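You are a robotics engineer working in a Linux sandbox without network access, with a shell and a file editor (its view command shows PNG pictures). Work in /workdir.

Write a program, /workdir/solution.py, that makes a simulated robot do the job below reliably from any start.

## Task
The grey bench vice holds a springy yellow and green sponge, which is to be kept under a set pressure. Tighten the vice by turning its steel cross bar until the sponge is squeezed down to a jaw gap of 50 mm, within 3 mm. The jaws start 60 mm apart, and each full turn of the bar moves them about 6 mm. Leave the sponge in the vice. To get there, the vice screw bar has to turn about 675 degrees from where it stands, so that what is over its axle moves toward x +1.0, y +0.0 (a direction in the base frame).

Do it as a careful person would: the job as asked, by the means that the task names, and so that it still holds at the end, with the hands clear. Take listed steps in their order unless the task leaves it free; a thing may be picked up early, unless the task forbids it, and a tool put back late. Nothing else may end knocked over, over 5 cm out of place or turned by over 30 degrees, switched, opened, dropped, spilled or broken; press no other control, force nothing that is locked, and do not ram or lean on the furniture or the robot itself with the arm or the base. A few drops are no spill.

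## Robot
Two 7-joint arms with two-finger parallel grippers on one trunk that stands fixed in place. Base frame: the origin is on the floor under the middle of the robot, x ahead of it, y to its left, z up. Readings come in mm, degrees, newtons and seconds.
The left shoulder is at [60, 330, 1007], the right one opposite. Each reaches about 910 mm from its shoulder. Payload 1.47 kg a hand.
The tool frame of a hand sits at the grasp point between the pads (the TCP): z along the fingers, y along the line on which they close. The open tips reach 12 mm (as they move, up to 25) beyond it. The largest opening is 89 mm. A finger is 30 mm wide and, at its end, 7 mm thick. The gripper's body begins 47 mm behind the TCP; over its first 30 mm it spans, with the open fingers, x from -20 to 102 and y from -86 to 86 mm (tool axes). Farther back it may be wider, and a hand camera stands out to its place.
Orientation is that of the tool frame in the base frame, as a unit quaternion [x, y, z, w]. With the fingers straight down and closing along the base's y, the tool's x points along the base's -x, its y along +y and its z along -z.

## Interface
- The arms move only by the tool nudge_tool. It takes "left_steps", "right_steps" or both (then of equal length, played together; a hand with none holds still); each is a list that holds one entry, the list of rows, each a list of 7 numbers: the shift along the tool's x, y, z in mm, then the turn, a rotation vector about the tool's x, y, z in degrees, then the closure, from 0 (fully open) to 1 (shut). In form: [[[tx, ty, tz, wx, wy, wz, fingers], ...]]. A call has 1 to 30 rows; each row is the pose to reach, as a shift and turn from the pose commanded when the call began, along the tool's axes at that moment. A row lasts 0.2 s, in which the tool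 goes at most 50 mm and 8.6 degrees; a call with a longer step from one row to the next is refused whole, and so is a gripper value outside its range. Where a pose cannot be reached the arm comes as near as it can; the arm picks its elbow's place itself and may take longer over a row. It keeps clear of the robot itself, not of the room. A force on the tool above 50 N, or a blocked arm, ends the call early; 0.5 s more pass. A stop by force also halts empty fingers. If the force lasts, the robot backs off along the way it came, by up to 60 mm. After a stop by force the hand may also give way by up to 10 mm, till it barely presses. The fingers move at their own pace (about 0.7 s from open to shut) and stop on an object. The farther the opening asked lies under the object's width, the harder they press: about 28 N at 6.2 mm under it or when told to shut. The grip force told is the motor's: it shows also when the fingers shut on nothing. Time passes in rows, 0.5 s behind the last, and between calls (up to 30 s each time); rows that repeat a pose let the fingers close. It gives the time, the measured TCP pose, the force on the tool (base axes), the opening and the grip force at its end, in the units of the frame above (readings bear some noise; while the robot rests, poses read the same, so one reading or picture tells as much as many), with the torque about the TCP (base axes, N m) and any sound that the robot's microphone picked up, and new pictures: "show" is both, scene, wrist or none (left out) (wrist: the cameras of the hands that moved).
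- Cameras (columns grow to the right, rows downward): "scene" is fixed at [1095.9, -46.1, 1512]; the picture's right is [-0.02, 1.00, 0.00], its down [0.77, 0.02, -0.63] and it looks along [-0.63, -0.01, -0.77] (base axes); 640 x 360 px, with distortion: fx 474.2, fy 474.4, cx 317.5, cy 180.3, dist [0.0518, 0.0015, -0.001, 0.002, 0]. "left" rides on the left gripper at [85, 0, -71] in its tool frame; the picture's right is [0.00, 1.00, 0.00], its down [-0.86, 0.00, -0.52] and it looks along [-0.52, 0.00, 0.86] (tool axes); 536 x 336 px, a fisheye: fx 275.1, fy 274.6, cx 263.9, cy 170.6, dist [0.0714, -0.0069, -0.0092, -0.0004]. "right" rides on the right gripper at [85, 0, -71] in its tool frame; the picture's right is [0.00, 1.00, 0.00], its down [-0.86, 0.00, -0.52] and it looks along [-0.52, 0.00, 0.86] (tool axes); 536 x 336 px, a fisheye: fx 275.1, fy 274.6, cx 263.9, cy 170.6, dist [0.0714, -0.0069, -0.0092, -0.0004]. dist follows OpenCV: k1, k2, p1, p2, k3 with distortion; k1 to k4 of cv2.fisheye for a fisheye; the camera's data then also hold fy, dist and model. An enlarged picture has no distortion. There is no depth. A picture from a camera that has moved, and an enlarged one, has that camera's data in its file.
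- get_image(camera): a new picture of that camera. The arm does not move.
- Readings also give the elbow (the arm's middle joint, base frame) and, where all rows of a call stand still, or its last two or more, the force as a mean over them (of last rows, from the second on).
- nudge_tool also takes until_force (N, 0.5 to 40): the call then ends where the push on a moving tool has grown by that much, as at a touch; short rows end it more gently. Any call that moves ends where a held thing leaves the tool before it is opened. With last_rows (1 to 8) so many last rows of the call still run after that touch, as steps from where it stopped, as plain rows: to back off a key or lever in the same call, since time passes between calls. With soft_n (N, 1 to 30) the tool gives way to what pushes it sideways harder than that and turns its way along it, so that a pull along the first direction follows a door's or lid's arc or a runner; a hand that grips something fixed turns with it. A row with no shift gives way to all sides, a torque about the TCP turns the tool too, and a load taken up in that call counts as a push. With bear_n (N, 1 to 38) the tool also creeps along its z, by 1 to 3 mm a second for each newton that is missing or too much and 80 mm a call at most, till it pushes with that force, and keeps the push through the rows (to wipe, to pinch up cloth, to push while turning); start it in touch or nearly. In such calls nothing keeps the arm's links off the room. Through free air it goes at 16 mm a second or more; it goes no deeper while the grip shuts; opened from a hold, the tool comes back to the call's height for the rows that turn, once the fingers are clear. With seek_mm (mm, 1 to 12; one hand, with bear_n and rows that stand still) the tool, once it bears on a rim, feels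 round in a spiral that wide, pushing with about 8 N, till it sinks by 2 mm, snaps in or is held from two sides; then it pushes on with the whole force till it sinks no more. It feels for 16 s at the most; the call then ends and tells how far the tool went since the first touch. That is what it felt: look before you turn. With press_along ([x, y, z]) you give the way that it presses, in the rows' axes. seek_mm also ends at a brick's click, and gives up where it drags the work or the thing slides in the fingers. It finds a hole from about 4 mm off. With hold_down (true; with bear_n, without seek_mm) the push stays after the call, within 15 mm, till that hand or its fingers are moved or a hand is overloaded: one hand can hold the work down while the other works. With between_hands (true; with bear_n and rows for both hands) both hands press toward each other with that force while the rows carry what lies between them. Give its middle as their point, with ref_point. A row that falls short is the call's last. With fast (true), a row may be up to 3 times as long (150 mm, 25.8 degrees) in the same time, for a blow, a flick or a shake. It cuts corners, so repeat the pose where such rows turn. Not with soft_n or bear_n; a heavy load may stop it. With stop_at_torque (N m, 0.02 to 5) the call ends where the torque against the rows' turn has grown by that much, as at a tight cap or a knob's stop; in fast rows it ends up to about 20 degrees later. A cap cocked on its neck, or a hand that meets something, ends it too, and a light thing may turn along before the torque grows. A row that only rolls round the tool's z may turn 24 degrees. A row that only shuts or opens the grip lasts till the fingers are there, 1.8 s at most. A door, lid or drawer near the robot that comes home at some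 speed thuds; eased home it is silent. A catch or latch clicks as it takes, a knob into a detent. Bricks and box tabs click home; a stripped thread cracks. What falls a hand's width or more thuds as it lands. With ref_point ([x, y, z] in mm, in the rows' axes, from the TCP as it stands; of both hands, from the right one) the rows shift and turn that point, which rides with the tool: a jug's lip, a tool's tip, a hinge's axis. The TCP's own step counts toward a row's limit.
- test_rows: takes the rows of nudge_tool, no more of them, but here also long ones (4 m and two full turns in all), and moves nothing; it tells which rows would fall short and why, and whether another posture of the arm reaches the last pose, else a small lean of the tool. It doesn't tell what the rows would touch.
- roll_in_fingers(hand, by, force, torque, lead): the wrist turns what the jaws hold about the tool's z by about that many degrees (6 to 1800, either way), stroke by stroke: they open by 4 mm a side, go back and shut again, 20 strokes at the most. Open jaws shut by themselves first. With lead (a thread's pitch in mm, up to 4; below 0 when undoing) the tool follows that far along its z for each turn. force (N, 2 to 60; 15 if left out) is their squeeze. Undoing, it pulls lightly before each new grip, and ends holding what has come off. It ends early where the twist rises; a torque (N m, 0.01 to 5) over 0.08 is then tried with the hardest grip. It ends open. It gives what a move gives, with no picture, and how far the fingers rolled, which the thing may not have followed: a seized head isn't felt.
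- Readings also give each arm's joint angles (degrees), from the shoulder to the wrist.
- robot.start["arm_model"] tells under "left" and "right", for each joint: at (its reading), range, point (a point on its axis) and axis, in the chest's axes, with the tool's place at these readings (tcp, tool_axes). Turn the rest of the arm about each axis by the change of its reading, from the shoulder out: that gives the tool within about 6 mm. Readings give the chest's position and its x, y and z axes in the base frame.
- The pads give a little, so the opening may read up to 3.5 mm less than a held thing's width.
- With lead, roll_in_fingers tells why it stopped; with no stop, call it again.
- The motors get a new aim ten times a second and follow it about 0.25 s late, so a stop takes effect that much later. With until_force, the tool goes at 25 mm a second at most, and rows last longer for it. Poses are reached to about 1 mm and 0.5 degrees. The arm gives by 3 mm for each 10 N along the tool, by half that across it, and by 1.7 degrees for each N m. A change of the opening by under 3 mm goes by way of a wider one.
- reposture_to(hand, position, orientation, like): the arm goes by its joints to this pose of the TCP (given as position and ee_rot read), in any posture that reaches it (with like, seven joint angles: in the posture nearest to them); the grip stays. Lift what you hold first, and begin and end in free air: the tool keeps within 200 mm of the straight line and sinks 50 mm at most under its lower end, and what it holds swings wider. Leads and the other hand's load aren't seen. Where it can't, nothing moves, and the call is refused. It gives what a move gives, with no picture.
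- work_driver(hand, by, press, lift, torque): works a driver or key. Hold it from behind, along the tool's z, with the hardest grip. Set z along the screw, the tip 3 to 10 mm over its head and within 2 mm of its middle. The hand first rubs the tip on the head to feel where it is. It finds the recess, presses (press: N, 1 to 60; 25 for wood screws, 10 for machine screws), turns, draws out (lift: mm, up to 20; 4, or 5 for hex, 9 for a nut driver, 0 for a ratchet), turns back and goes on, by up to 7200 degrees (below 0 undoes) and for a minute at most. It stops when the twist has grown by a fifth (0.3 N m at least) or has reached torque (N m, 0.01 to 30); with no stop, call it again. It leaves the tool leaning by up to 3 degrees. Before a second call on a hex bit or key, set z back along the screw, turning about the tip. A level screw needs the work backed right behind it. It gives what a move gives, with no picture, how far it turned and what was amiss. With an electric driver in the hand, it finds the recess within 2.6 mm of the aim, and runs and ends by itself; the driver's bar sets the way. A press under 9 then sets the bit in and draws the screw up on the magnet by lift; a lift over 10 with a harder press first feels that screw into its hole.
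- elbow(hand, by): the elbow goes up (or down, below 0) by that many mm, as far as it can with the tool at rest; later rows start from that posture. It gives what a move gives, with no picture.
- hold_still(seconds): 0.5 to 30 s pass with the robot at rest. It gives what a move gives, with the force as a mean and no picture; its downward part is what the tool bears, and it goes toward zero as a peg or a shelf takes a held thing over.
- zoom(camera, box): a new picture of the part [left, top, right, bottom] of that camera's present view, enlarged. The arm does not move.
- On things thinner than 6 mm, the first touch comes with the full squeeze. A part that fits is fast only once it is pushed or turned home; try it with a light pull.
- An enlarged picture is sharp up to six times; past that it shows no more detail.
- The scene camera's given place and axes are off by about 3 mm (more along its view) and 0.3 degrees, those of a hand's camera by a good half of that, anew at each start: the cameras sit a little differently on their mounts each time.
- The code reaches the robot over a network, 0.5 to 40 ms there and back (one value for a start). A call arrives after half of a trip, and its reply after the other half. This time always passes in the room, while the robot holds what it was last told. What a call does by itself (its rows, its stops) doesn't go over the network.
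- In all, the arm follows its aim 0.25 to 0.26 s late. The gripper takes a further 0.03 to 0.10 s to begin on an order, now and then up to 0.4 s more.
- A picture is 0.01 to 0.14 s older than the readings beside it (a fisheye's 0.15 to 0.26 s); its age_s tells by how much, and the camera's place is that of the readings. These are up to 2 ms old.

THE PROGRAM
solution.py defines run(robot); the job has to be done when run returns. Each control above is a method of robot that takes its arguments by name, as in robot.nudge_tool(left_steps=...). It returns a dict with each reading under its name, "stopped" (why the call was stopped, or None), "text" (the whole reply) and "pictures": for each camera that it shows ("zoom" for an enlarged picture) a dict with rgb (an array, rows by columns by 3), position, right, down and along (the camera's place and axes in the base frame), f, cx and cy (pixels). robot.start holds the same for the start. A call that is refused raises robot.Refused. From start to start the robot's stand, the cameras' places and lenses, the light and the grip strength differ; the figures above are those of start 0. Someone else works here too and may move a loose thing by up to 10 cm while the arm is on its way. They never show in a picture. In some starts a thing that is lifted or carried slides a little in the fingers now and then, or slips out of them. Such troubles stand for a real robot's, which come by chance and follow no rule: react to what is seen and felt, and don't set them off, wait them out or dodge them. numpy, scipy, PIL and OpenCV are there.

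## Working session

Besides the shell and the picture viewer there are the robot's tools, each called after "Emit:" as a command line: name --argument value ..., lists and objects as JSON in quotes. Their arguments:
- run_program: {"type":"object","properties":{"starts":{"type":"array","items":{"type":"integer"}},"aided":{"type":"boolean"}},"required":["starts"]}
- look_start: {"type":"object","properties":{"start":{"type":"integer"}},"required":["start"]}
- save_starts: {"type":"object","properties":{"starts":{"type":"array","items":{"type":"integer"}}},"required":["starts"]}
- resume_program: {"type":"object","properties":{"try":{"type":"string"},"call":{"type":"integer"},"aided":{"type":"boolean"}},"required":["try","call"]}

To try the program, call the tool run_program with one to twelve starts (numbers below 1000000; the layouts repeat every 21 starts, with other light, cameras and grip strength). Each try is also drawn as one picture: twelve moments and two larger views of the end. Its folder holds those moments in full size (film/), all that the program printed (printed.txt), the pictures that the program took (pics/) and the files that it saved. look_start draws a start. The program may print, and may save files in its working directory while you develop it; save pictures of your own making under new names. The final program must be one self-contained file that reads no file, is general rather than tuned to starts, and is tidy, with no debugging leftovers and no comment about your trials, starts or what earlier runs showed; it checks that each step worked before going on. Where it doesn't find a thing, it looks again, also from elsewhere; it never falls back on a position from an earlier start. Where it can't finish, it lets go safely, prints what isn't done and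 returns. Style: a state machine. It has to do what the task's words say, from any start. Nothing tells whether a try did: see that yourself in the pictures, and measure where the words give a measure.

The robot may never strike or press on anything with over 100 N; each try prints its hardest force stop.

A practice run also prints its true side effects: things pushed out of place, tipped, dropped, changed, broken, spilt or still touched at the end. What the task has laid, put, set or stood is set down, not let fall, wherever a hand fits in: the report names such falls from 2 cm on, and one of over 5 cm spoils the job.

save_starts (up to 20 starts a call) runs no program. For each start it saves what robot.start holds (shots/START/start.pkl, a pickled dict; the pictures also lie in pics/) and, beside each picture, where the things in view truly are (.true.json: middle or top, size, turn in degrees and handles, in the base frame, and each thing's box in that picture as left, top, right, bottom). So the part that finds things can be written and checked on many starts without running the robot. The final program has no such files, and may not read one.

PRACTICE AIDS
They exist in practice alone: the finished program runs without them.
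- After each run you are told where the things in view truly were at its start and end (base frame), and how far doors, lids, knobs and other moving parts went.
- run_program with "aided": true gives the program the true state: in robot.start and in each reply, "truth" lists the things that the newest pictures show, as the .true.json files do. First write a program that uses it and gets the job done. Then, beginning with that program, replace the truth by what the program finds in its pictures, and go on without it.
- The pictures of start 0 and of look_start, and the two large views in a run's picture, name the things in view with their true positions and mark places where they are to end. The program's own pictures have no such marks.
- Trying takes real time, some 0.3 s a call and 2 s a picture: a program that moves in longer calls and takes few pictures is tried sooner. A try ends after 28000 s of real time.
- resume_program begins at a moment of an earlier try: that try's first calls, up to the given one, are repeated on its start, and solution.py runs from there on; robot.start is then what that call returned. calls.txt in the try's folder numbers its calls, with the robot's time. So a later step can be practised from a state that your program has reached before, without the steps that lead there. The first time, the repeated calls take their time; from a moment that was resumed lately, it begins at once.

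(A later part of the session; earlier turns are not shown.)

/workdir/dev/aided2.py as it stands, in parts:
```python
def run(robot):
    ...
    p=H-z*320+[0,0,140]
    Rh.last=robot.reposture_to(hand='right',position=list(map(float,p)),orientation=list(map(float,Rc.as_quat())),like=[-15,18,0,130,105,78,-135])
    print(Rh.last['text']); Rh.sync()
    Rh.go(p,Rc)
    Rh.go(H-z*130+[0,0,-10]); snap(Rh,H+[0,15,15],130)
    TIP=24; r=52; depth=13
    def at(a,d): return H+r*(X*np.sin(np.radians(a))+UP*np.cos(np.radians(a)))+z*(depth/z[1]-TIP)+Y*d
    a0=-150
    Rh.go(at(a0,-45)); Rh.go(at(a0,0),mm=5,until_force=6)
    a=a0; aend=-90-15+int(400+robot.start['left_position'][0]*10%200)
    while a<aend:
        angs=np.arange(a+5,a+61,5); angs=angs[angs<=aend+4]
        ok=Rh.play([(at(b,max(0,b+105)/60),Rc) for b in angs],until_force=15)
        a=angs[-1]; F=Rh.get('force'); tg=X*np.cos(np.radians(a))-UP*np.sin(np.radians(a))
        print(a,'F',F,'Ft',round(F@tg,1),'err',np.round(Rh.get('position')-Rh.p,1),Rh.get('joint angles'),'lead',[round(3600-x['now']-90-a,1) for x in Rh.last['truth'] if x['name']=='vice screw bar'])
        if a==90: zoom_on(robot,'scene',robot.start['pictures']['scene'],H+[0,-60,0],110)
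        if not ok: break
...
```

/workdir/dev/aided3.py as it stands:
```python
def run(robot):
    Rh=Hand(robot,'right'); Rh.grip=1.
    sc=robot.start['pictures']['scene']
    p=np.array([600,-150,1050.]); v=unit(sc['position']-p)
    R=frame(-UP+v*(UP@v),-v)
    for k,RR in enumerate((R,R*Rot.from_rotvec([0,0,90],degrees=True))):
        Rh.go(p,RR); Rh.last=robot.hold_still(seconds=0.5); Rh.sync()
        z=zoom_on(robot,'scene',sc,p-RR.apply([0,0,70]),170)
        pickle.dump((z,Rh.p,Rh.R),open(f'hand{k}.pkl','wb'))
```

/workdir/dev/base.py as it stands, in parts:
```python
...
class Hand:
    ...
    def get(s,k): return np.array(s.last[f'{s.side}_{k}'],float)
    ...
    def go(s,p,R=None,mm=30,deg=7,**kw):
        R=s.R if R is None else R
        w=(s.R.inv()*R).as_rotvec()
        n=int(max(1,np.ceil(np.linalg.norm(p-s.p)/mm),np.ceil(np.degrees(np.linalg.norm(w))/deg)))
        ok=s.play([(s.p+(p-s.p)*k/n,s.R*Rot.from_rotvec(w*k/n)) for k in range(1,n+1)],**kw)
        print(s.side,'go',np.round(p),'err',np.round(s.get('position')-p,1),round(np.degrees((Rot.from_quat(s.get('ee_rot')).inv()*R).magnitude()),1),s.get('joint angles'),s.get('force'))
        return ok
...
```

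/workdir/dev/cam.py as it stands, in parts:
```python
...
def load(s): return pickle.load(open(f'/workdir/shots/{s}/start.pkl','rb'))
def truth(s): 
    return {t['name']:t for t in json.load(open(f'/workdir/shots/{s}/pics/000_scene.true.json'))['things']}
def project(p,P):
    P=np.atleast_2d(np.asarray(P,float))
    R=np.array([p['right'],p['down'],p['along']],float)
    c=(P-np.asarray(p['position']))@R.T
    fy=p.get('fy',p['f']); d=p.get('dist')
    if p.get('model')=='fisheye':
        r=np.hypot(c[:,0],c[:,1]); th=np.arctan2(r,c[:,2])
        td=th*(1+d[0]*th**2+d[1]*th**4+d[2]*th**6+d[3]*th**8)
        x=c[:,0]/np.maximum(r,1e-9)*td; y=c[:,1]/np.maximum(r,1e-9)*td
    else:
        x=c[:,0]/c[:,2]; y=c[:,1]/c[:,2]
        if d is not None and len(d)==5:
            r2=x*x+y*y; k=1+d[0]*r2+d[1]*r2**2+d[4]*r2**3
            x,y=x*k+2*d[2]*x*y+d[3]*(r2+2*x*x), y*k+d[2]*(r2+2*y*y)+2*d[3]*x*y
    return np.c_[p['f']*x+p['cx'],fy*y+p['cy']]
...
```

```bash
cd /workdir; sed -i '$d' dev/t8.py; echo "for a in [(23,8,0,44,9),(22,5,0,44,9),(24,5,0,44,8.5),(23,5,0,43,9),(23,0,0,44,9)]: print(a,clear(*a))" >> dev/t8.py; python3 dev/t8.py
cat > solution.py <<'EOF'
"""Tighten a bench vice on its sponge, to a set jaw gap.

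The left hand only watches: its camera finds the vice and reads the jaw gap.
The right hand cranks the cross bar round with its shut fingertips. It slants
toward the robot, so that it reaches no farther out than the bar itself does.

Lengths are in mm, angles in degrees, forces in N.
"""
from dataclasses import dataclass, replace
from itertools import combinations

import cv2
import numpy as np
from scipy.optimize import differential_evolution
from scipy.spatial.transform import Rotation

UP = np.array([0.0, 0.0, 1.0])
AHEAD = np.array([1.0, 0.0, 0.0])

# The job.
START_GAP = 60.0
GOAL_GAP = 50.0
GAP_TOLERANCE = 3.0
TURN_PER_MM = 360.0 / 6.0
TOP_MOVES_TOWARD = np.array([1.0, 0.0, 0.0])    # the top of the bar, as it tightens

# The shape of the vice. Heights count from the screw's axle.
JAW_HALF_LENGTH = 71.0
JAW_TOP = 80.0
JAW_BOTTOM = 57.5
JAW_THICKNESS = 24.5
PLATE_THICKNESS = 6.0
BODY_HALF_WIDTH = 40.0
BODY_THICKNESS = 32.5
BAR_TO_JAW_FACE = 73.3
BAR_RADIUS = 5.0
BAR_SHANK = (20.0, 68.0)        # the plain part of each arm, from the axle
HUB_RADIUS = 15.0
HUB_FRONT = 11.3                # the hub's ends, from the bar
HUB_BACK = 16.0
SPONGE_TOP = 48.0               # where the sponge lies on the slide
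SPONGE_AREA = 90.0 * 60.0

# The hand, in its tool frame.
CAMERA_PLACE = np.array([85.0, 0.0, -71.0])
CAMERA_AXES = np.array([[0.0, 1.0, 0.0], [-0.856, 0.0, -0.517], [-0.517, 0.0, 0.856]])
SHUT_TIP_REACH = 24.5
SHUT_TIP_CORNERS = np.array([[x, y, SHUT_TIP_REACH] for x in (-10, 10) for y in (-6, 6)])
OPEN, SHUT = 0.0, 1.0

# Places and postures of the robot itself.
RIGHT_ASIDE = np.array([450.0, -340.0, 1060.0])
RIGHT_READY = np.array([520.0, -330.0, 1020.0])
ELBOW_UP_POSTURE = [-20.0, 10.0, -5.0, 135.0, 92.0, 85.0, -135.0]
LEFT_LOOKOUTS = [((430.0, 170.0, 1120.0), 0.0), ((420.0, 40.0, 1160.0), -25.0),
                 ((420.0, 320.0, 1160.0), 25.0), ((380.0, 170.0, 1200.0), -10.0)]
LOOKOUT_TILT = 26.0

# Cranking. With more slant the knuckles meet the hub; with less, the hand juts out.
SLANT = 23.0
ROLL = 5.0
CRANK_RADIUS = 44.0
TIP_DEPTH = 9.0                 # how far the tips reach through the bar's plane
STAND_OFF = 40.0
ENTRY_LAG = 60.0                # the tips go in this far behind an arm of the bar
CONTACT_LAG = 27.0              # and push it from this far behind
STAGE_TURN = 180.0
ROW_TURN = 6.0
TOUCH_FORCE = 4.0
TRAVEL_FORCE = 15.0
CRANK_FORCE = 20.0
CLOSE_ENOUGH = 0.4              # no more cranking this near to the goal
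GOOD_ENOUGH = 1.0               # no new start on the bar this near to the goal

# Edge matching.
COARSE, FINE = 5.0, 1.2         # blur, in pixels
MIN_JAW_SUPPORT = 0.3
MIN_BAR_SUPPORT = 0.3
MAX_SETBACKS = 8


class Unfinished(Exception):
    """The job cannot be carried on."""


# ---------------------------------------------------------------- geometry

def unit(vector):
    return vector / np.linalg.norm(vector, axis=-1, keepdims=True)


def about(axis, angle):
    return Rotation.from_rotvec(np.multiply.outer(angle, axis), degrees=True)


def frame(z_axis, x_hint):
    """The orientation with this z axis, and its x axis as near the hint as can be."""
    z_axis = unit(z_axis)
    y_axis = unit(np.cross(z_axis, x_hint))
    return Rotation.from_matrix(np.column_stack([np.cross(y_axis, z_axis), y_axis, z_axis]))


def camera_axes(picture):
    return np.array([picture["right"], picture["down"], picture["along"]], float)


def project(picture, points):
    """Pixels of base-frame points in an enlarged picture, which has no distortion."""
    seen = (points - picture["position"]) @ camera_axes(picture).T
    return picture["f"] * seen[..., :2] / seen[..., 2:] + [picture["cx"], picture["cy"]]


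def ray(picture, pixel):
    """The base-frame direction in which a whole picture shows this pixel."""
    lens = np.array([[picture["f"], 0, picture["cx"]],
                     [0, picture.get("fy", picture["f"]), picture["cy"]], [0, 0, 1.0]])
    model = cv2.fisheye if picture.get("model") == "fisheye" else cv2
    distortion = np.asarray(picture.get("dist", np.zeros(4)), float)
    x, y = model.undistortPoints(np.array([[pixel]], float), lens, distortion).ravel()
    return unit(np.array([x, y, 1.0]) @ camera_axes(picture))


# ---------------------------------------------------------------- the sponge

@dataclass
class Sighting:
    """A green patch in one picture."""
    eye: np.ndarray
    direction: np.ndarray
    solid_angle: float
    by_yellow: bool


def sponge_colours(picture):
    """Masks of the green and of the yellow pixels, with the colour cast taken out."""
    rgb = cv2.GaussianBlur(picture["rgb"].astype(np.float32), (0, 0), 1.0) + 4
    rgb /= np.median((rgb / rgb.mean(axis=2, keepdims=True)).reshape(-1, 3), axis=0)
    red, green, blue = rgb.transpose(2, 0, 1)
    return ((green > 1.3 * red) & (green > 1.15 * blue),
            (green > 1.5 * blue) & (green > 0.8 * red) & (red > 0.9 * green))


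def sightings(picture):
    green, yellow = sponge_colours(picture)
    green = cv2.morphologyEx(green.astype(np.uint8), cv2.MORPH_OPEN, np.ones((3, 3)))
    count, labels, stats, middles = cv2.connectedComponentsWithStats(green)
    found = []
    for label in range(1, count):
        area = stats[label, cv2.CC_STAT_AREA]
        if area >= 60:
            around = cv2.dilate((labels == label).astype(np.uint8), np.ones((11, 11))) > 0
            found.append(Sighting(np.array(picture["position"]), ray(picture, middles[label]),
                                  area / picture["f"] ** 2, yellow[around].sum() >= 10))
    return found


def sponge_candidates(views):
    """Places where two views agree on a sponge-sized green patch by yellow, best first."""
    found = []
    for first, second in combinations(views, 2):
        for one, two in ((one, two) for one in first for two in second):
            if not (one.by_yellow or two.by_yellow) or one.direction @ two.direction > 0.98:
                continue
            ranges = np.linalg.lstsq(np.column_stack([one.direction, -two.direction]),
                                     two.eye - one.eye, rcond=None)[0]
            ends = [seen.eye + reach * seen.direction for seen, reach in zip((one, two), ranges)]
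            areas = ranges ** 2 * [one.solid_angle, two.solid_angle] / SPONGE_AREA
            if (ranges.min() > 100 and np.linalg.norm(ends[0] - ends[1]) < 30
                    and areas.min() > 0.05 and 0.25 < areas.max() < 1.6):
                found.append((areas.sum(), np.mean(ends, axis=0)))
    return [place for _, place in sorted(found, key=lambda entry: -entry[0])]


# ---------------------------------------------------------------- the vice

@dataclass
class Vice:
    """Where the vice stands. Its axes: along the jaws, into it along the screw, and up."""
    origin: np.ndarray          # on the axle, in the plane of the fixed jaw's face
    yaw: float
    gap: float                  # between the plates' top edges, as the camera sees it

    @property
    def axes(self):
        return vice_axes(self.yaw)

    @property
    def hub(self):
        """Where the bar crosses the axle."""
        return self.place([0.0, -self.gap - BAR_TO_JAW_FACE, 0.0])

    @property
    def mouth(self):
        """The middle between the jaws."""
        return self.place([0.0, -self.gap / 2, JAW_BOTTOM])

    def place(self, local):
        return self.origin + np.asarray(local) @ self.axes


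def vice_axes(yaw):
    along = about(UP, yaw).apply(TOP_MOVES_TOWARD)
    return np.stack([along, np.cross(UP, along), np.broadcast_to(UP, along.shape)], axis=-2)


def spoke(angle):
    """The direction at this angle from upright, in the vice's axes; tightening adds to it."""
    angle = np.radians(angle)
    return np.stack([np.sin(angle), np.zeros_like(angle), np.cos(angle)], axis=-1)


def pieces(*lines):
    """Cut lines, each a pair of points, into pieces about 5 mm long."""
    cut = []
    for start, end in lines:
        count = max(1, round(np.linalg.norm(np.subtract(end, start)) / 5))
        points = np.linspace(start, end, count + 1)
        cut.append(np.stack([points[:-1], points[1:]], axis=1))
    return np.concatenate(cut)


def jaw_edges(side):
    """Edges of the fixed (+1) or sliding (-1) jaw seen from above, counted from its face."""
    end, top, low, body = JAW_HALF_LENGTH, JAW_TOP, JAW_BOTTOM, BODY_HALF_WIDTH
    plate, back, rear = (side * depth for depth in (PLATE_THICKNESS, JAW_THICKNESS, BODY_THICKNESS))
    return pieces(((-end, 0, top), (end, 0, top)), ((-end, plate, top), (end, plate, top)),
                  ((-end, 0, low), (end, 0, low)), ((-body, rear, top), (body, rear, top)),
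                  ((-end, back, top), (-body, back, top)), ((body, back, top), (end, back, top)),
                  ((-end, 0, top), (-end, 0, low)), ((-end, plate, top), (-end, plate, low)),
                  *2 * [((-end, 0, top), (-end, back, top)), ((-end, 0, low), (-end, back, low)),
                        ((end, 0, top), (end, back, top))])


def rod_outline(eye, axis, radius, spans):
    """The two sides of round rods through the origin, as seen from the eye."""
    across = radius * unit(np.cross(axis, eye))[..., None, None, :]
    line = pieces(*[((start,), (end,)) for start, end in spans]) * axis[..., None, None, :]
    return np.concatenate([line + across, line - across], axis=-3)


def hub_edges(eye):
    """The hub's sides and the rim of its front, counted from the bar's middle."""
    axle = np.array([0.0, 1.0, 0.0])
    rim = (HUB_RADIUS - 0.5) * spoke(np.linspace(0, 360, 19)) - HUB_FRONT * axle
    return np.concatenate([rod_outline(eye, axle, HUB_RADIUS, [(-HUB_FRONT, HUB_BACK)]),
                           np.stack([rim[:-1], rim[1:]], axis=1)])


class EdgeMap:
    """Tells how well an enlarged picture shows edges at given places."""

    def __init__(self, picture):
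        self.picture = picture
        shade = np.log(picture["rgb"][..., 0].astype(np.float32) + 15)
        shade = cv2.GaussianBlur(shade, (0, 0), 1.1)
        slope = (cv2.Sobel(shade, -1, 1, 0) + 1j * cv2.Sobel(shade, -1, 0, 1)) / 8
        # Squaring doubles the slope's angle, so dark-to-light and light-to-dark count alike.
        field = slope ** 2 / (np.abs(slope) ** 2 + 0.03 ** 2)
        field = np.dstack([field.real, field.imag]).astype(np.float32)
        self.fields = {blur: cv2.GaussianBlur(field, (0, 0), blur) for blur in (COARSE, FINE)}

    def support(self, edges, blur):
        """A score up to 1 for each set of pieces in an array of sets x pieces x 2 x 3."""
        ends = project(self.picture, edges)
        field = cv2.remap(self.fields[blur], ends.mean(axis=2).astype(np.float32), None,
                          cv2.INTER_LINEAR)
        run = unit(ends[:, :, 1] - ends[:, :, 0]) @ [1, 1j]
        return -((field @ [1, 1j]) * np.conj(run) ** 2).real.mean(axis=1)


def best_match(support, middle, reach):
    """The values within reach of the middle that have the most support, and that support."""
    for blur, crowd in ((COARSE, 50), (FINE, 20)):
        best = differential_evolution(
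            lambda values: -support(values.T, blur), np.column_stack([middle - reach, middle + reach]),
            strategy="rand1bin", popsize=crowd, maxiter=80, mutation=(0.3, 0.8), recombination=0.9,
            tol=1e-3, seed=0, polish=False, vectorized=True, updating="deferred")
        middle, reach = best.x, np.minimum(reach, 3.0)
    return best.x, -best.fun


def fit_vice(pictures, guess):
    """Match both jaws and the hub to pictures taken from above."""
    maps = [EdgeMap(picture) for picture in pictures]
    fixed, sliding = jaw_edges(+1), jaw_edges(-1)
    models = []
    for picture in pictures:
        hub = hub_edges(guess.axes @ (picture["position"] - guess.hub)) - [0, BAR_TO_JAW_FACE, 0]
        models.append(np.concatenate([fixed, sliding, hub]))
    slides = np.zeros_like(models[0])
    slides[len(fixed):, :, 1] = -1

    def support(values, blur):
        origin, yaw, gap = values[:, None, None, :3], values[:, 3], values[:, 4, None, None, None]
        axes = vice_axes(yaw)[:, None]
        return np.mean([edge_map.support(origin + (model + gap * slides) @ axes, blur)
                        for edge_map, model in zip(maps, models)], axis=0)

    values, score = best_match(support, np.array([*guess.origin, guess.yaw, guess.gap]),
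                               np.array([30.0, 20.0, 30.0, 10.0, 8.0]))
    return Vice(values[:3], values[3], values[4]) if score >= MIN_JAW_SUPPORT else None


def fit_gap(picture, vice):
    """The gap between the jaws in a picture taken from over their middle, or None."""
    edge_map = EdgeMap(picture)
    faces = []
    for side, nearest, farthest in ((+1, -4.0, 4.0), (-1, -START_GAP - 10, -GOAL_GAP + 10)):
        tried = np.arange(nearest, farthest, 0.05)
        shifts = np.outer(tried, [0, 1, 0])[:, None, None]
        scores = edge_map.support(vice.place(jaw_edges(side) + shifts), FINE)
        if scores.max() < MIN_JAW_SUPPORT:
            return None
        faces.append(tried[scores.argmax()])
    return faces[0] - faces[1]


def fit_bar(picture, vice):
    """The hub's place and the bar's angle in a picture taken from the front, or None."""
    edge_map = EdgeMap(picture)
    eye = vice.axes @ (picture["position"] - vice.hub)
    hub = hub_edges(eye)
    arms = [BAR_SHANK, np.negative(BAR_SHANK)]

    def support(values, blur):
        bar = rod_outline(eye, spoke(values[:, 2]), BAR_RADIUS, arms)
        model = np.concatenate([bar, np.broadcast_to(hub, (len(values), *hub.shape))], axis=1)
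        middle = vice.hub + values[:, :2] @ vice.axes[[0, 2]]
        return edge_map.support(middle[:, None, None] + model @ vice.axes, blur)

    values, score = best_match(support, np.zeros(3), np.array([6.0, 6.0, 100.0]))
    if score < MIN_BAR_SUPPORT:
        return None
    return vice.hub + values[:2] @ vice.axes[[0, 2]], values[2]


def sponge_between_jaws(picture, vice):
    patch = [(along, -vice.gap / 2 + across, SPONGE_TOP)
             for along in range(-30, 31, 10) for across in (-10, 0, 10)]
    pixels = project(picture, vice.place(patch)).astype(np.float32)[None]
    green = sponge_colours(picture)[0].astype(np.float32)
    return cv2.remap(green, pixels, None, cv2.INTER_NEAREST).mean() > 0.5


# ---------------------------------------------------------------- the hands

class Hand:
    """Moves one hand through base-frame poses, and works its camera."""

    def __init__(self, robot, side):
        self.robot, self.side, self.fingers = robot, side, OPEN
        self._read(robot.start)
        self.aim = self.position

    def _read(self, reply):
        self.position = np.array(reply[f"{self.side}_position"], float)
        self.rotation = Rotation.from_quat(reply[f"{self.side}_ee_rot"])
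        self.opening = reply[f"{self.side}_opening"]
        self.stopped = bool(reply["stopped"])

    def follow(self, poses, force):
        """Pass through the poses, a row each, stopping at that force. True if it got there."""
        for first in range(0, len(poses), 30):
            part = poses[first:first + 30]
            inverse = self.rotation.inv()
            rows = [[*inverse.apply(position - self.aim).tolist(),
                     *(inverse * rotation).as_rotvec(degrees=True).tolist(), self.fingers]
                    for position, rotation in part]
            guard = {"until_force": force} if force else {}
            self._read(self.robot.nudge_tool(**{f"{self.side}_steps": [rows]}, **guard))
            position, rotation = part[-1]
            if (self.stopped or np.linalg.norm(self.position - position) > 6
                    or (self.rotation.inv() * rotation).magnitude() > np.radians(3)):
                self.aim = self.position
                return False
            # Rows count from the commanded pose; leaning on the reading keeps offsets away.
            self.aim = (position + self.position) / 2
        return True

    def move(self, position, rotation=None, step=25.0, force=None):
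        """Go straight to a pose. True if it got there."""
        rotation = self.rotation if rotation is None else rotation
        shift, turn = position - self.aim, (self.rotation.inv() * rotation).as_rotvec(degrees=True)
        rows = int(max(np.linalg.norm(shift) / step, np.linalg.norm(turn) / 7)) + 1
        return self.follow([(self.aim + share * shift,
                             self.rotation * Rotation.from_rotvec(share * turn, degrees=True))
                            for share in np.arange(1, rows + 1) / rows], force)

    def shut(self):
        self.fingers = SHUT
        return self.follow(5 * [(self.aim, self.rotation)], None) and self.opening < 3

    def reposture(self, position, rotation, like):
        """Take up a pose in the posture nearest to the given one, else by a straight move."""
        try:
            self._read(self.robot.reposture_to(hand=self.side, position=position.tolist(),
                                               orientation=rotation.as_quat().tolist(), like=like))
            self.aim = self.position
        except self.robot.Refused:
            print(f"The {self.side} arm keeps its posture.")
        return self.move(position, rotation)

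    def point_camera(self, eye, target):
        """Put the camera at the eye, looking at the target from the robot's side."""
        rotation = frame(target - eye, -AHEAD) * frame(CAMERA_AXES[2], [1, 0, 0]).inv()
        return self.move(eye - rotation.apply(CAMERA_PLACE), rotation)

    def picture(self):
        self._read(self.robot.hold_still(seconds=0.5))
        return self.robot.get_image(camera=self.side)["pictures"][self.side]

    def close_up(self, target, radius):
        """An enlarged picture of what lies within that radius of the target."""
        self._read(self.robot.hold_still(seconds=0.5))
        lens = self.robot.start["pictures"][self.side]
        seen = CAMERA_AXES @ (self.rotation.inv().apply(target - self.position) - CAMERA_PLACE)
        size = np.array(lens["rgb"].shape[1::-1])
        half = min(lens["f"] * np.arctan2(radius, seen[2]), size.min() / 2 - 1)
        middle = lens["f"] * np.arctan2(seen[:2], seen[2]) + [lens["cx"], lens["cy"]]
        middle = np.clip(middle, half, size - half)
        box = [int(edge) for edge in (*(middle - half), *(middle + half))]
        return self.robot.zoom(camera=self.side, box=box)["pictures"]["zoom"]


def crank_rotation(axes):
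    """The right hand's orientation: level, camera up, slanted toward the robot."""
    return frame(about(UP, -SLANT).apply(axes[1]), UP) * about([0.0, 0.0, 1.0], ROLL)


# ---------------------------------------------------------------- the job

class Job:
    """A state machine: each state is a method that returns the next one, or None at the end."""

    def __init__(self, robot):
        self.robot = robot
        self.left, self.right = Hand(robot, "left"), Hand(robot, "right")
        self.views = [sightings(picture) for picture in robot.start["pictures"].values()]
        self.lookouts = list(LEFT_LOOKOUTS)
        self.rejected = []          # places that looked like the sponge but show no vice
        self.sponge = None
        self.vice = None
        self.gap_bias = 0.0         # what the camera's reading of the gap is taken to overstate
        self.hub_offset = np.zeros(3)
        self.bar_angle = 0.0
        self.finger_angle = 0.0
        self.slack = 0.0            # how far the fingers have to go before they push the bar
        self.sense = 1.0            # +1 tightens, -1 loosens
        self.at_bar = False
        self.setbacks = 0

    def run(self):
        state = self.make_ready
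        try:
            while state is not None:
                state = state()
        except (Unfinished, self.robot.Refused) as trouble:
            self.give_up(trouble)

    # States.

    def make_ready(self):
        """Shut the right fingers and hold that hand level, out of the left one's way."""
        if not (self.right.move(RIGHT_ASIDE) and self.right.shut()
                and self.right.reposture(RIGHT_READY, crank_rotation(vice_axes(0.0)),
                                         ELBOW_UP_POSTURE)):
            return self.retry("the right hand did not get ready", self.make_ready)
        return self.find_sponge

    def find_sponge(self):
        """Look over the bench from one more place, and set that view against the others."""
        if not self.lookouts:
            raise Unfinished("no vice with a green and yellow sponge is to be seen")
        position, pan = self.lookouts.pop(0)
        tilted = about([0.0, -1.0, 0.0], LOOKOUT_TILT) * frame(-UP, -AHEAD)
        self.left.move(np.array(position), about(UP, pan) * tilted)
        self.views.append(sightings(self.left.picture()))
        for place in sponge_candidates(self.views):
            if all(np.linalg.norm(place - other) > 40 for other in self.rejected):
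                self.sponge = place
                return self.survey_vice
        self.views.append(sightings(self.robot.get_image(camera="scene")["pictures"]["scene"]))
        return self.find_sponge

    def survey_vice(self):
        """Fit the vice's shape to close views from over the bar and from over the jaws."""
        axes = vice_axes(0.0)
        guess = Vice(self.sponge + [0.0, START_GAP / 2, -SPONGE_TOP] @ axes, 0.0, START_GAP)
        for raised in (0.0, 30.0):
            pictures = []
            for target, eye in ((guess.hub + [0, 55, 40] @ axes, guess.hub + [-230, 10, 225] @ axes),
                                (guess.mouth, guess.mouth + [-215, 0, 195] @ axes)):
                self.left.point_camera(eye + raised * UP, target)
                pictures.append(self.left.close_up(target, 115))
            self.vice = fit_vice(pictures, guess)
            if self.vice is not None:
                return self.watch_jaws
        self.rejected.append(self.sponge)
        return self.find_sponge

    def watch_jaws(self):
        """Station the left camera over the gap, and take its first reading."""
        mouth = self.vice.mouth
        if not self.left.point_camera(mouth + [-200, 0, 190] @ self.vice.axes, mouth):
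            return self.retry("the left camera did not get over the jaws", self.survey_vice)
        surveyed = self.vice.gap
        self.read_gap()
        if abs(self.vice.gap - surveyed) > 2:
            return self.retry("two readings of the gap disagree", self.survey_vice)
        # The stated gap and the camera's reading of it both count; the stated one more.
        self.gap_bias = self.vice.gap - START_GAP - np.clip((self.vice.gap - START_GAP) / 2, -1, 1)
        print(f"Vice found: hub at {self.vice.hub.round()}, jaws read {self.vice.gap:.1f} mm apart.")
        return self.sight_bar

    def sight_bar(self):
        """Look at the bar from the front: its hub and its angle."""
        aside = [(0, 0, 0), (-20, 0, 20), (0, -25, -10)][self.setbacks % 3] @ self.vice.axes
        if not self.right.move(self.front_position() + aside, self.crank_rotation, step=15):
            return self.retry("the right hand did not get in front of the bar", self.sight_bar)
        found = fit_bar(self.right.close_up(self.vice.hub, 100), self.vice)
        if found is None:
            return self.retry("the bar was not made out", self.sight_bar)
        self.hub_offset, self.bar_angle = found[0] - self.vice.hub, found[1]
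        return self.touch_hub

    def touch_hub(self):
        """Touch the hub's front with the fingertips, which tells the bar's plane exactly."""
        axle, rotation = self.vice.axes[1], self.crank_rotation
        face = self.hub - HUB_FRONT * axle
        lead = (rotation.apply(SHUT_TIP_CORNERS) @ axle).max()
        centred = face - rotation.apply([0, 0, SHUT_TIP_REACH])
        touching = centred + ((face - centred) @ axle - lead) * axle
        self.at_bar = True
        if not self.right.move(touching - 20 * axle, rotation, force=TRAVEL_FORCE):
            return self.retry("the way to the hub is blocked", self.withdraw)
        self.right.move(touching + 8 * axle, rotation, step=2, force=TOUCH_FORCE)
        error = (self.right.position - touching) @ axle
        if not self.right.stopped or abs(error) > 7:
            return self.retry("the hub was not felt where it was seen", self.withdraw)
        self.hub_offset = self.hub_offset + error * axle
        if not self.right.move(touching - 20 * axle, rotation, step=10):
            return self.retry("the fingers did not come away from the hub", self.withdraw)
        return self.engage

    def engage(self):
        """Put the fingertips through the bar's plane, behind the arm on the robot's side."""
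        self.sense = np.sign(self.excess)
        self.finger_angle = (self.bar_angle - self.sense * ENTRY_LAG) % 180 - 180
        self.slack = ENTRY_LAG - CONTACT_LAG
        inside, rotation = self.crank_position(self.finger_angle), self.crank_rotation
        if not (self.right.move(inside - STAND_OFF * self.vice.axes[1], rotation, force=TRAVEL_FORCE)
                and self.right.move(inside, rotation, step=4, force=TOUCH_FORCE + 2)):
            return self.retry("the fingers met something beside the bar", self.withdraw)
        return self.crank

    def crank(self):
        """Push the bar round by half a turn at most, then check that the jaw has followed."""
        turn = min(STAGE_TURN, self.slack + abs(self.excess) * TURN_PER_MM)
        sweep = np.linspace(0, turn, int(np.ceil(turn / ROW_TURN)) + 1)[1:]
        travel = np.maximum(sweep - self.slack, 0) / TURN_PER_MM
        axle, before = self.vice.axes[1], self.vice.gap
        arrived = self.right.follow(
            [(self.crank_position(self.finger_angle + self.sense * swept) + self.sense * slid * axle,
              self.crank_rotation) for swept, slid in zip(sweep, travel)], CRANK_FORCE)
        self.read_gap()
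        if not arrived:
            return self.retry("the fingers were held up on their circle", self.withdraw)
        self.finger_angle += self.sense * turn
        self.slack = 0.0
        if abs(self.sense * (before - self.vice.gap) - travel[-1]) > 1.0:
            return self.retry("the jaw did not follow the fingers", self.withdraw)
        print(f"Cranked {turn:.0f} degrees: the jaws read {self.vice.gap:.1f} mm apart.")
        return self.crank if self.sense * self.excess > CLOSE_ENOUGH else self.ease_off

    def ease_off(self):
        """Go back a little on the circle, so that the fingers leave without dragging the bar."""
        self.right.follow([(self.crank_position(self.finger_angle - self.sense * back),
                            self.crank_rotation) for back in (6, 12, 18, 24)], CRANK_FORCE)
        return self.withdraw

    def withdraw(self):
        if not self.leave_bar():
            return self.retry("the fingers did not come clear of the bar", self.withdraw)
        return self.verify

    def verify(self):
        """With the hand off the bar, see whether the gap is right and the sponge is there."""
        self.robot.hold_still(seconds=2.0)
        picture = self.read_gap()
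        if abs(self.excess) > GOOD_ENOUGH:
            return self.retry("the gap is not right yet", self.sight_bar)
        if not sponge_between_jaws(picture, self.vice):
            raise Unfinished("the gap is set, but the sponge is not seen between the jaws")
        return self.finish

    def finish(self):
        self.clear_hands()
        print(f"Done: the jaw gap is {GOAL_GAP + self.excess:.1f} mm and the sponge is in the vice.")

    # What the states share.

    @property
    def excess(self):
        """How much wider the gap is than it is to be."""
        return self.vice.gap - self.gap_bias - GOAL_GAP

    @property
    def hub(self):
        """The hub as the right hand has seen and felt it; it travels with the sliding jaw."""
        return self.vice.hub + self.hub_offset

    @property
    def crank_rotation(self):
        return crank_rotation(self.vice.axes)

    def crank_position(self, angle):
        """The TCP that has the fingers cross the bar's plane at this angle of their circle."""
        beyond = SHUT_TIP_REACH - TIP_DEPTH / np.cos(np.radians(SLANT))
        crossing = self.hub + CRANK_RADIUS * spoke(angle) @ self.vice.axes
        return crossing - self.crank_rotation.apply([0, 0, beyond])

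    def front_position(self):
        return self.vice.hub - self.crank_rotation.apply([15.0, 0.0, 135.0])

    def read_gap(self):
        """Read the gap anew with the left camera, and return the picture."""
        for back in (0.0, 0.0, 15.0, 15.0):
            if back:
                self.left.move(self.left.aim - back * AHEAD)
            picture = self.left.close_up(self.vice.mouth, 90)
            gap = fit_gap(picture, self.vice)
            if gap is not None:
                self.vice = replace(self.vice, gap=gap)
                return picture
        raise Unfinished("the jaws cannot be made out")

    def leave_bar(self):
        """Draw the right hand back along its fingers. True once it is clear of the bar."""
        if self.at_bar:
            back = self.right.aim - self.right.rotation.apply([0, 0, 2 * STAND_OFF])
            self.at_bar = not self.right.move(back, step=8)
        return not self.at_bar

    def clear_hands(self):
        if self.leave_bar():
            self.right.move(RIGHT_READY)
        self.left.move(np.array(LEFT_LOOKOUTS[0][0]))

    def retry(self, trouble, state):
        self.setbacks += 1
        if self.setbacks > MAX_SETBACKS:
            raise Unfinished(trouble)
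        print(f"Trying again: {trouble}.")
        return state

    def give_up(self, trouble):
        try:
            self.clear_hands()
        except self.robot.Refused as refusal:
            print(f"The hands could not be drawn back: {refusal}")
        gap = f"last read as {self.vice.gap - self.gap_bias:.1f} mm" if self.vice else "unchanged"
        print(f"Not done: {trouble}. The jaw gap, {gap}, is to be "
              f"{GOAL_GAP:.0f} mm within {GAP_TOLERANCE:.0f} mm.")


def run(robot):
    Job(robot).run()
EOF
cat > dev/t9.py <<'EOF'
import sys,time; sys.path[:0]=['dev','.']
from cam import load,truth,loadpic as lp
import numpy as np, solution as S
def loadpic(f):
    p=lp(f); p['position']=np.array(p['position']); return p
for s in range(21):
    d=load(s); t=np.array(truth(s)['sponge']['centre'])+[0,0,16]
    views=[S.sightings(p) for p in d['pictures'].values()]
    print(s,[[(round(float(np.linalg.norm(np.cross(t-v.eye,v.direction)))),round(float(v.solid_angle*np.sum((t-v.eye)**2)/5400),2),int(v.by_yellow)) for v in w] for w in views],[np.round(c-t).tolist() for c in S.sponge_candidates(views)])
for run,H,nm,turn in (('005_start3',[780,28,846],['013','009','022','050','055','047'],558.8),('005_start10',[730,-72,846],['013','009','022','049','053','045'],477.4)):
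    H=np.array(H,float); ps=[loadpic(f'runs/{run}/pics/{n}_zoom') for n in nm]
    g=S.Vice(H+[8,142,-9],0.,60.); t0=time.time(); v=S.fit_vice(ps[:2],g); print(v,v.hub-H,time.time()-t0)
    g0=S.fit_gap(ps[0],v); g1=S.fit_gap(ps[3],v); print(g0,g1,g0-g1,turn/60)
    t0=time.time();h,a=S.fit_bar(ps[2],v); print(h-H,a,time.time()-t0); v.gap=g1; h,a=S.fit_bar(ps[5],v); print(h-H,a%180,(90+turn)%180,S.sponge_between_jaws(ps[3],v))
EOF
python3 dev/t9.py
```

```text
tried {'hub': 0.0, 'fhub': 12.1, 'bar': -0.2, 'body': 0.4, 'cab': 36.5, 'handle': 22.2}
(23, 8, 0, 44, 9) {'hub': 7.9, 'fhub': 8.6, 'bar': 12.9, 'body': 6.9, 'cab': 33.4, 'handle': 15.2}
(22, 5, 0, 44, 9) {'hub': 8.7, 'fhub': 9.1, 'bar': 13.8, 'body': 7.3, 'cab': 32.3, 'handle': 13.9}
(24, 5, 0, 44, 8.5) {'hub': 8.0, 'fhub': 8.4, 'bar': 13.1, 'body': 7.5, 'cab': 34.8, 'handle': 16.3}
(23, 5, 0, 43, 9) {'hub': 8.1, 'fhub': 7.8, 'bar': 13.2, 'body': 7.2, 'cab': 34.4, 'handle': 16.0}
(23, 0, 0, 44, 9) {'hub': 8.5, 'fhub': 9.2, 'bar': 13.5, 'body': 7.7, 'cab': 33.8, 'handle': 15.8}
0 [[(5, 1.04, 1)], [(145, 0.04, 0)], [(16, 0.36, 1)]] [[-61.0, 34.0, -147.0], [-2.0, -1.0, -15.0]]
1 [[(335, 0.07, 0), (314, 0.21, 0), (14, 0.63, 0)], [], [(15, 0.33, 1)]] [[-1.0, -5.0, 7.0]]
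2 [[(7, 0.76, 1)], [(32, 0.41, 1)], [(14, 0.45, 1)]] [[-10.0, 22.0, -8.0], [2.0, -5.0, -3.0], [-48.0, -0.0, 24.0]]
3 [[(298, 0.06, 0), (273, 0.18, 0), (15, 0.4, 0)], [], [(7, 0.48, 1)]] [[-1.0, -0.0, 7.0]]
4 [[(17, 0.6, 1)], [], [(17, 0.34, 1)]] []
5 [[(7, 0.74, 0)], [(30, 0.27, 1)], [(14, 0.52, 1)]] [[-7.0, -10.0, -7.0], [-50.0, -2.0, 20.0]]
6 [[(9, 0.92, 1)], [], [(13, 0.47, 1)]] [[3.0, -7.0, -10.0]]
7 [[(340, 0.06, 0), (300, 0.15, 0), (14, 0.42, 0)], [(38, 0.09, 1)], [(11, 0.44, 1)]] [[-8.0, -2.0, 8.0], [7.0, 53.0, -30.0], [-55.0, 0.0, 17.0]]
8 [[(11, 1.01, 1)], [(33, 0.41, 1)], [(11, 0.48, 1)]] [[5.0, -6.0, -11.0], [-49.0, 1.0, 24.0]]
9 [[(250, 0.06, 0), (242, 0.19, 0), (15, 0.21, 0)], [], [(12, 0.44, 1)]] [[-3.0, -2.0, 5.0]]
10 [[(12, 0.59, 1)], [], [(15, 0.24, 1)]] [[3.0, -4.0, -2.0]]
11 [[(13, 1.01, 1)], [], [(10, 0.53, 1)]] [[5.0, -0.0, -3.0]]
12 [[(9, 0.97, 1)], [(42, 0.13, 1)], [(19, 0.29, 1)]] [[2.0, -5.0, -9.0], [-10.0, 31.0, -22.0]]
13 [[(12, 0.73, 1)], [(34, 0.15, 1)], [(12, 0.47, 1)]] [[1.0, -0.0, -0.0], [-12.0, 28.0, -16.0], [-48.0, -0.0, 16.0]]
14 [[(14, 0.3, 0)], [(27, 0.17, 1)], [(10, 0.51, 1)]] [[5.0, -1.0, 2.0], [-39.0, -3.0, 13.0], [-3.0, 35.0, -14.0]]
15 [[(3, 0.94, 1)], [], [(10, 0.05, 0)]] [[2.0, -1.0, 9.0]]
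16 [[(11, 0.89, 1)], [(46, 0.05, 1)], [(16, 0.38, 1)]] [[-4.0, -13.0, -9.0]]
17 [[(3, 0.95, 1)], [], [(12, 0.45, 1)]] [[-2.0, -5.0, -7.0]]
18 [[(15, 0.46, 1)], [(37, 0.09, 1)], [(17, 0.42, 1)]] [[-3.0, -16.0, -10.0], [-45.0, -1.0, 17.0]]
19 [[(6, 0.91, 1)], [(33, 0.19, 1)], [(10, 0.5, 1)]] [[1.0, -3.0, -8.0], [-15.0, 14.0, -16.0], [-43.0, -1.0, 11.0]]
20 [[(6, 0.79, 1)], [], [(12, 0.5, 1)]] [[-3.0, -9.0, -8.0]]
Vice(origin=array([777.368704  , 166.08441012, 847.92254744]), yaw=np.float64(0.23304286109794337), gap=np.float64(63.149452190220345)) [-2.07630778  1.6360866   1.92254744] 8.042292833328247
63.05000000000038 53.80000000000091 9.249999999999474 9.313333333333333
[0.6973481  1.64736814 0.1785947 ] 90.0805100869435 0.4774892330169678
[ 0.51379687 10.99615109  0.67985069] 108.81211436434371 108.79999999999995 True
Vice(origin=array([729.72977397,  63.42285186, 843.69519115]), yaw=np.float64(0.1612706878694936), gap=np.float64(62.68026897576789)) [ 0.11251774 -0.55687846 -2.30480885] 7.982383489608765
62.9000000000004 54.85000000000085 8.04999999999955 7.956666666666666
[-0.31330088 -0.55807702 -0.14507437] -90.05406043156037 0.42759203910827637
[-0.21308267  7.27250506  0.27499552] 27.30122095995601 27.399999999999977 True
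```

```bash
cd /workdir; python3 - <<'EOF'
s=open('solution.py').read()
s=s.replace('''self.views = [sightings(picture) for picture in robot.start["pictures"].values()]''','''self.views = [sightings(robot.start["pictures"]["scene"])]''')
open('solution.py','w').write(s)
EOF
```

```text
(no output)
```

Emit:
run_program --starts '[21,22,23]'

```text
start 21: the program ran to its end; ended at 94 s after 43 calls; force stops 0; side effects: none; picture: runs/007_start21/film.png
truly, at the start (base frame, mm): vice screw bar middle [780.0, 30.0, 846.0], turned to 3600.0 degrees (shut 0.0, open 4680.0); sponge middle [779.0, 140.0, 878.0]; vice jaw middle [780.0, 104.0, 870.0], slid to 60.0 (shut 0.0, open 80.0)
truly, at the end (base frame, mm): vice screw bar middle [780.0, 41.0, 846.0], turned to 2941.7 degrees (shut 0.0, open 4680.0); sponge middle [779.0, 140.0, 878.0]; vice jaw middle [780.0, 115.0, 870.0], slid to 49.0 (shut 0.0, open 80.0)
truly, parts that move: vice screw bar turns from 0 (shut) to 4680 (open) degrees: 3600 at the start, 2941.7 to 3600 on the way, 2941.7 at the end; vice jaw slides from 0 (shut) to 80 (open) mm: 60 at the start, 49 to 60 on the way, 49 at the end; top tool cabinet drawer slides from 0 (shut) to 375 (open) mm: 0 at the start, 0 to 0 on the way, 0 at the end; second tool cabinet drawer slides from 0 (shut) to 375 (open) mm: 0 at the start, 0 to 0 on the way, 0 at the end
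Vice found: hub at [778.  30. 845.], jaws read 63.1 mm apart.
Cranked 180 degrees: the jaws read 60.7 mm apart.
Cranked 180 degrees: the jaws read 57.6 mm apart.
Cranked 180 degrees: the jaws read 54.7 mm apart.
Cranked 153 degrees: the jaws read 52.0 mm apart.
Done: the jaw gap is 50.0 mm and the sponge is in the vice.

start 22: the program ran to its end; ended at 93 s after 43 calls; force stops 0; side effects: none; picture: runs/007_start22/film.png
truly, at the start (base frame, mm): vice screw bar middle [730.0, -70.0, 846.0], turned to 3600.0 degrees (shut 0.0, open 4680.0); sponge middle [729.0, 40.0, 878.0]; vice jaw middle [730.0, 4.0, 870.0], slid to 60.0 (shut 0.0, open 80.0); blue shop rag middle [751.0, 356.0, 801.0]
truly, at the end (base frame, mm): vice screw bar middle [730.0, -59.0, 846.0], turned to 2927.2 degrees (shut 0.0, open 4680.0); sponge middle [729.0, 40.0, 878.0]; vice jaw middle [730.0, 16.0, 870.0], slid to 48.8 (shut 0.0, open 80.0)
truly, parts that move: vice screw bar turns from 0 (shut) to 4680 (open) degrees: 3600 at the start, 2927.2 to 3600 on the way, 2927.2 at the end; vice jaw slides from 0 (shut) to 80 (open) mm: 60 at the start, 48.8 to 60 on the way, 48.8 at the end; top tool cabinet drawer slides from 0 (shut) to 375 (open) mm: 0 at the start, 0 to 0 on the way, 0 at the end; second tool cabinet drawer slides from 0 (shut) to 375 (open) mm: 0 at the start, 0 to 0 on the way, 0 at the end
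Vice found: hub at [728. -74. 845.], jaws read 63.0 mm apart.
Cranked 180 degrees: the jaws read 60.7 mm apart.
Cranked 180 degrees: the jaws read 57.5 mm apart.
Cranked 180 degrees: the jaws read 54.8 mm apart.
Cranked 165 degrees: the jaws read 51.9 mm apart.
Done: the jaw gap is 49.8 mm and the sponge is in the vice.

start 23: the program ran to its end; ended at 93 s after 43 calls; force stops 0; side effects: none; picture: runs/007_start23/film.png
truly, at the start (base frame, mm): vice screw bar middle [730.0, -20.0, 846.0], turned to 3600.0 degrees (shut 0.0, open 4680.0); sponge middle [729.0, 90.0, 878.0]; vice jaw middle [730.0, 54.0, 870.0], slid to 60.0 (shut 0.0, open 80.0)
truly, at the end (base frame, mm): vice screw bar middle [730.0, -9.0, 846.0], turned to 2921.8 degrees (shut 0.0, open 4680.0); sponge middle [729.0, 90.0, 878.0]; vice jaw middle [730.0, 66.0, 870.0], slid to 48.7 (shut 0.0, open 80.0)
truly, parts that move: vice screw bar turns from 0 (shut) to 4680 (open) degrees: 3600 at the start, 2921.8 to 3600 on the way, 2921.8 at the end; vice jaw slides from 0 (shut) to 80 (open) mm: 60 at the start, 48.7 to 60 on the way, 48.7 at the end; top tool cabinet drawer slides from 0 (shut) to 375 (open) mm: 0 at the start, 0 to 0 on the way, 0 at the end; second tool cabinet drawer slides from 0 (shut) to 375 (open) mm: 0 at the start, 0 to 0 on the way, 0 at the end
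Vice found: hub at [731. -23. 846.], jaws read 63.0 mm apart.
Cranked 180 degrees: the jaws read 60.7 mm apart.
Cranked 180 degrees: the jaws read 57.5 mm apart.
Cranked 180 degrees: the jaws read 54.8 mm apart.
Cranked 165 degrees: the jaws read 51.7 mm apart.
Done: the jaw gap is 49.7 mm and the sponge is in the vice.
```

View /workdir/runs/007_start21/film.png

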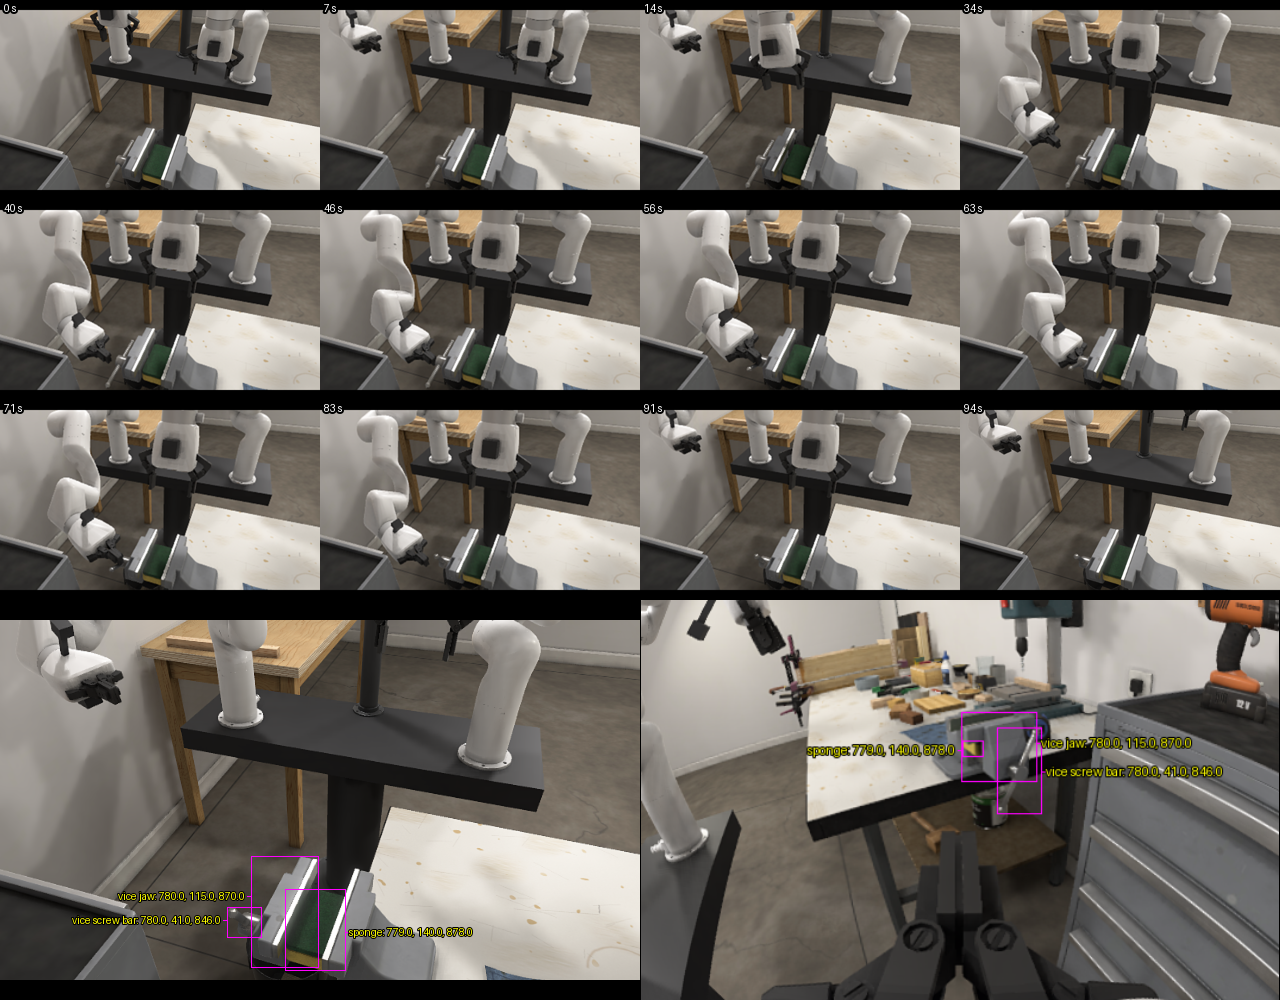

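```bash
cd /workdir; python3 - <<'EOF'
s=open('solution.py').read()
def rep(a,b):
    global s
    assert s.count(a)==1,a
    s=s.replace(a,b)
rep('''        self.gap_bias = 0.0         # what the camera's reading of the gap is taken to overstate
''','''        self.first_gap = None       # the camera's reading before the bar was touched
''')
rep('''        # The stated gap and the camera's reading of it both count; the stated one more.
        self.gap_bias = self.vice.gap - START_GAP - np.clip((self.vice.gap - START_GAP) / 2, -1, 1)
        print(f"Vice found: hub at {self.vice.hub.round()}, jaws read {self.vice.gap:.1f} mm apart.")
''','''        self.first_gap = self.vice.gap
        print(f"Vice found, with its hub at {self.vice.hub.round()}: {self.report()}.")
''')
rep('''        print(f"Cranked {turn:.0f} degrees: the jaws read {self.vice.gap:.1f} mm apart.")
''','''        print(f"Cranked {turn:.0f} degrees: {self.report()}.")
''')
rep('''        self.clear_hands()
        print(f"Done: the jaw gap is {GOAL_GAP + self.excess:.1f} mm and the sponge is in the vice.")
''','''        if not self.clear_hands():
            return self.retry("the hands did not get back from the vice", self.finish)
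        print(f"Done, with the sponge in the vice: {self.report()}.")
        return None
''')
rep('''    @property
    def excess(self):
        """How much wider the gap is than it is to be."""
        return self.vice.gap - self.gap_bias - GOAL_GAP
''','''    @property
    def gap(self):
        """The stated starting gap, less the way that the jaw has been seen to go."""
        return START_GAP - (self.first_gap - self.vice.gap)

    @property
    def excess(self):
        """How much too wide the gap is. It leans a little toward the camera's direct reading,
        so that both measures end within the tolerance."""
        lean = np.clip((self.vice.gap - self.gap) / 2, -GAP_TOLERANCE / 4, GAP_TOLERANCE / 4)
        return self.gap + lean - GOAL_GAP
''')
rep('''    def clear_hands(self):
        if self.leave_bar():
            self.right.move(RIGHT_READY)
        self.left.move(np.array(LEFT_LOOKOUTS[0][0]))
''','''    def clear_hands(self):
        """Take both hands back toward the robot. True if they got there."""
        right_clear = self.leave_bar() and self.right.move(RIGHT_READY)
        return self.left.move(np.array(LEFT_LOOKOUTS[0][0])) and right_clear

    def report(self):
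        if self.first_gap is None:
            return "the vice has not been touched"
        return (f"the gap is {self.gap:.1f} mm by the jaw's travel "
                f"and {self.vice.gap:.1f} mm between the plates' edges")
''')
rep('''        gap = f"last read as {self.vice.gap - self.gap_bias:.1f} mm" if self.vice else "unchanged"
        print(f"Not done: {trouble}. The jaw gap, {gap}, is to be "
              f"{GOAL_GAP:.0f} mm within {GAP_TOLERANCE:.0f} mm.")
''','''        print(f"Not done: {trouble}. The jaws are to hold the sponge at {GOAL_GAP:.0f} mm, "
              f"within {GAP_TOLERANCE:.0f} mm; {self.report()}.")
''')
open('solution.py','w').write(s)
EOF
cp solution.py dev/main.py
cat > dev/instr.py <<'EOF'


LOG = dict(scores=[], joints=[], forces=[])
_best = best_match
def best_match(support, middle, reach):
    v, s = _best(support, middle, reach); LOG['scores'].append(round(float(s), 2)); return v, s
_read = Hand._read
def _r(self, reply):
    _read(self, reply); self.reply = reply
    if self.side == 'right': LOG['joints'].append(reply['right_joint angles'])
Hand._read = _r
_follow = Hand.follow
def _f(self, poses, force):
    if force != CRANK_FORCE: return _follow(self, poses, force)
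    for k in range(0, len(poses), 3):
        ok = _follow(self, poses[k:k + 3], force)
        LOG['forces'].append((round(float(np.linalg.norm(self.reply['right_force'])), 1), round(float((self.position - poses[k:k + 3][-1][0])[1]), 1)))
        if not ok: return False
    return True
Hand.follow = _f
def run(robot):
    job = Job(robot); job.run()
    J = np.array(LOG['joints'][4:])
    print('scores', LOG['scores'], 'offset', job.hub_offset.round(1), 'J', J.min(0).round(), J.max(0).round())
    print('F', ' '.join(f'{a}' for a, b in LOG['forces'])); print('ey', min(b for a, b in LOG['forces']), max(b for a, b in LOG['forces']))
EOF
cat dev/main.py dev/instr.py > solution.py
```

```text
(no output)
```

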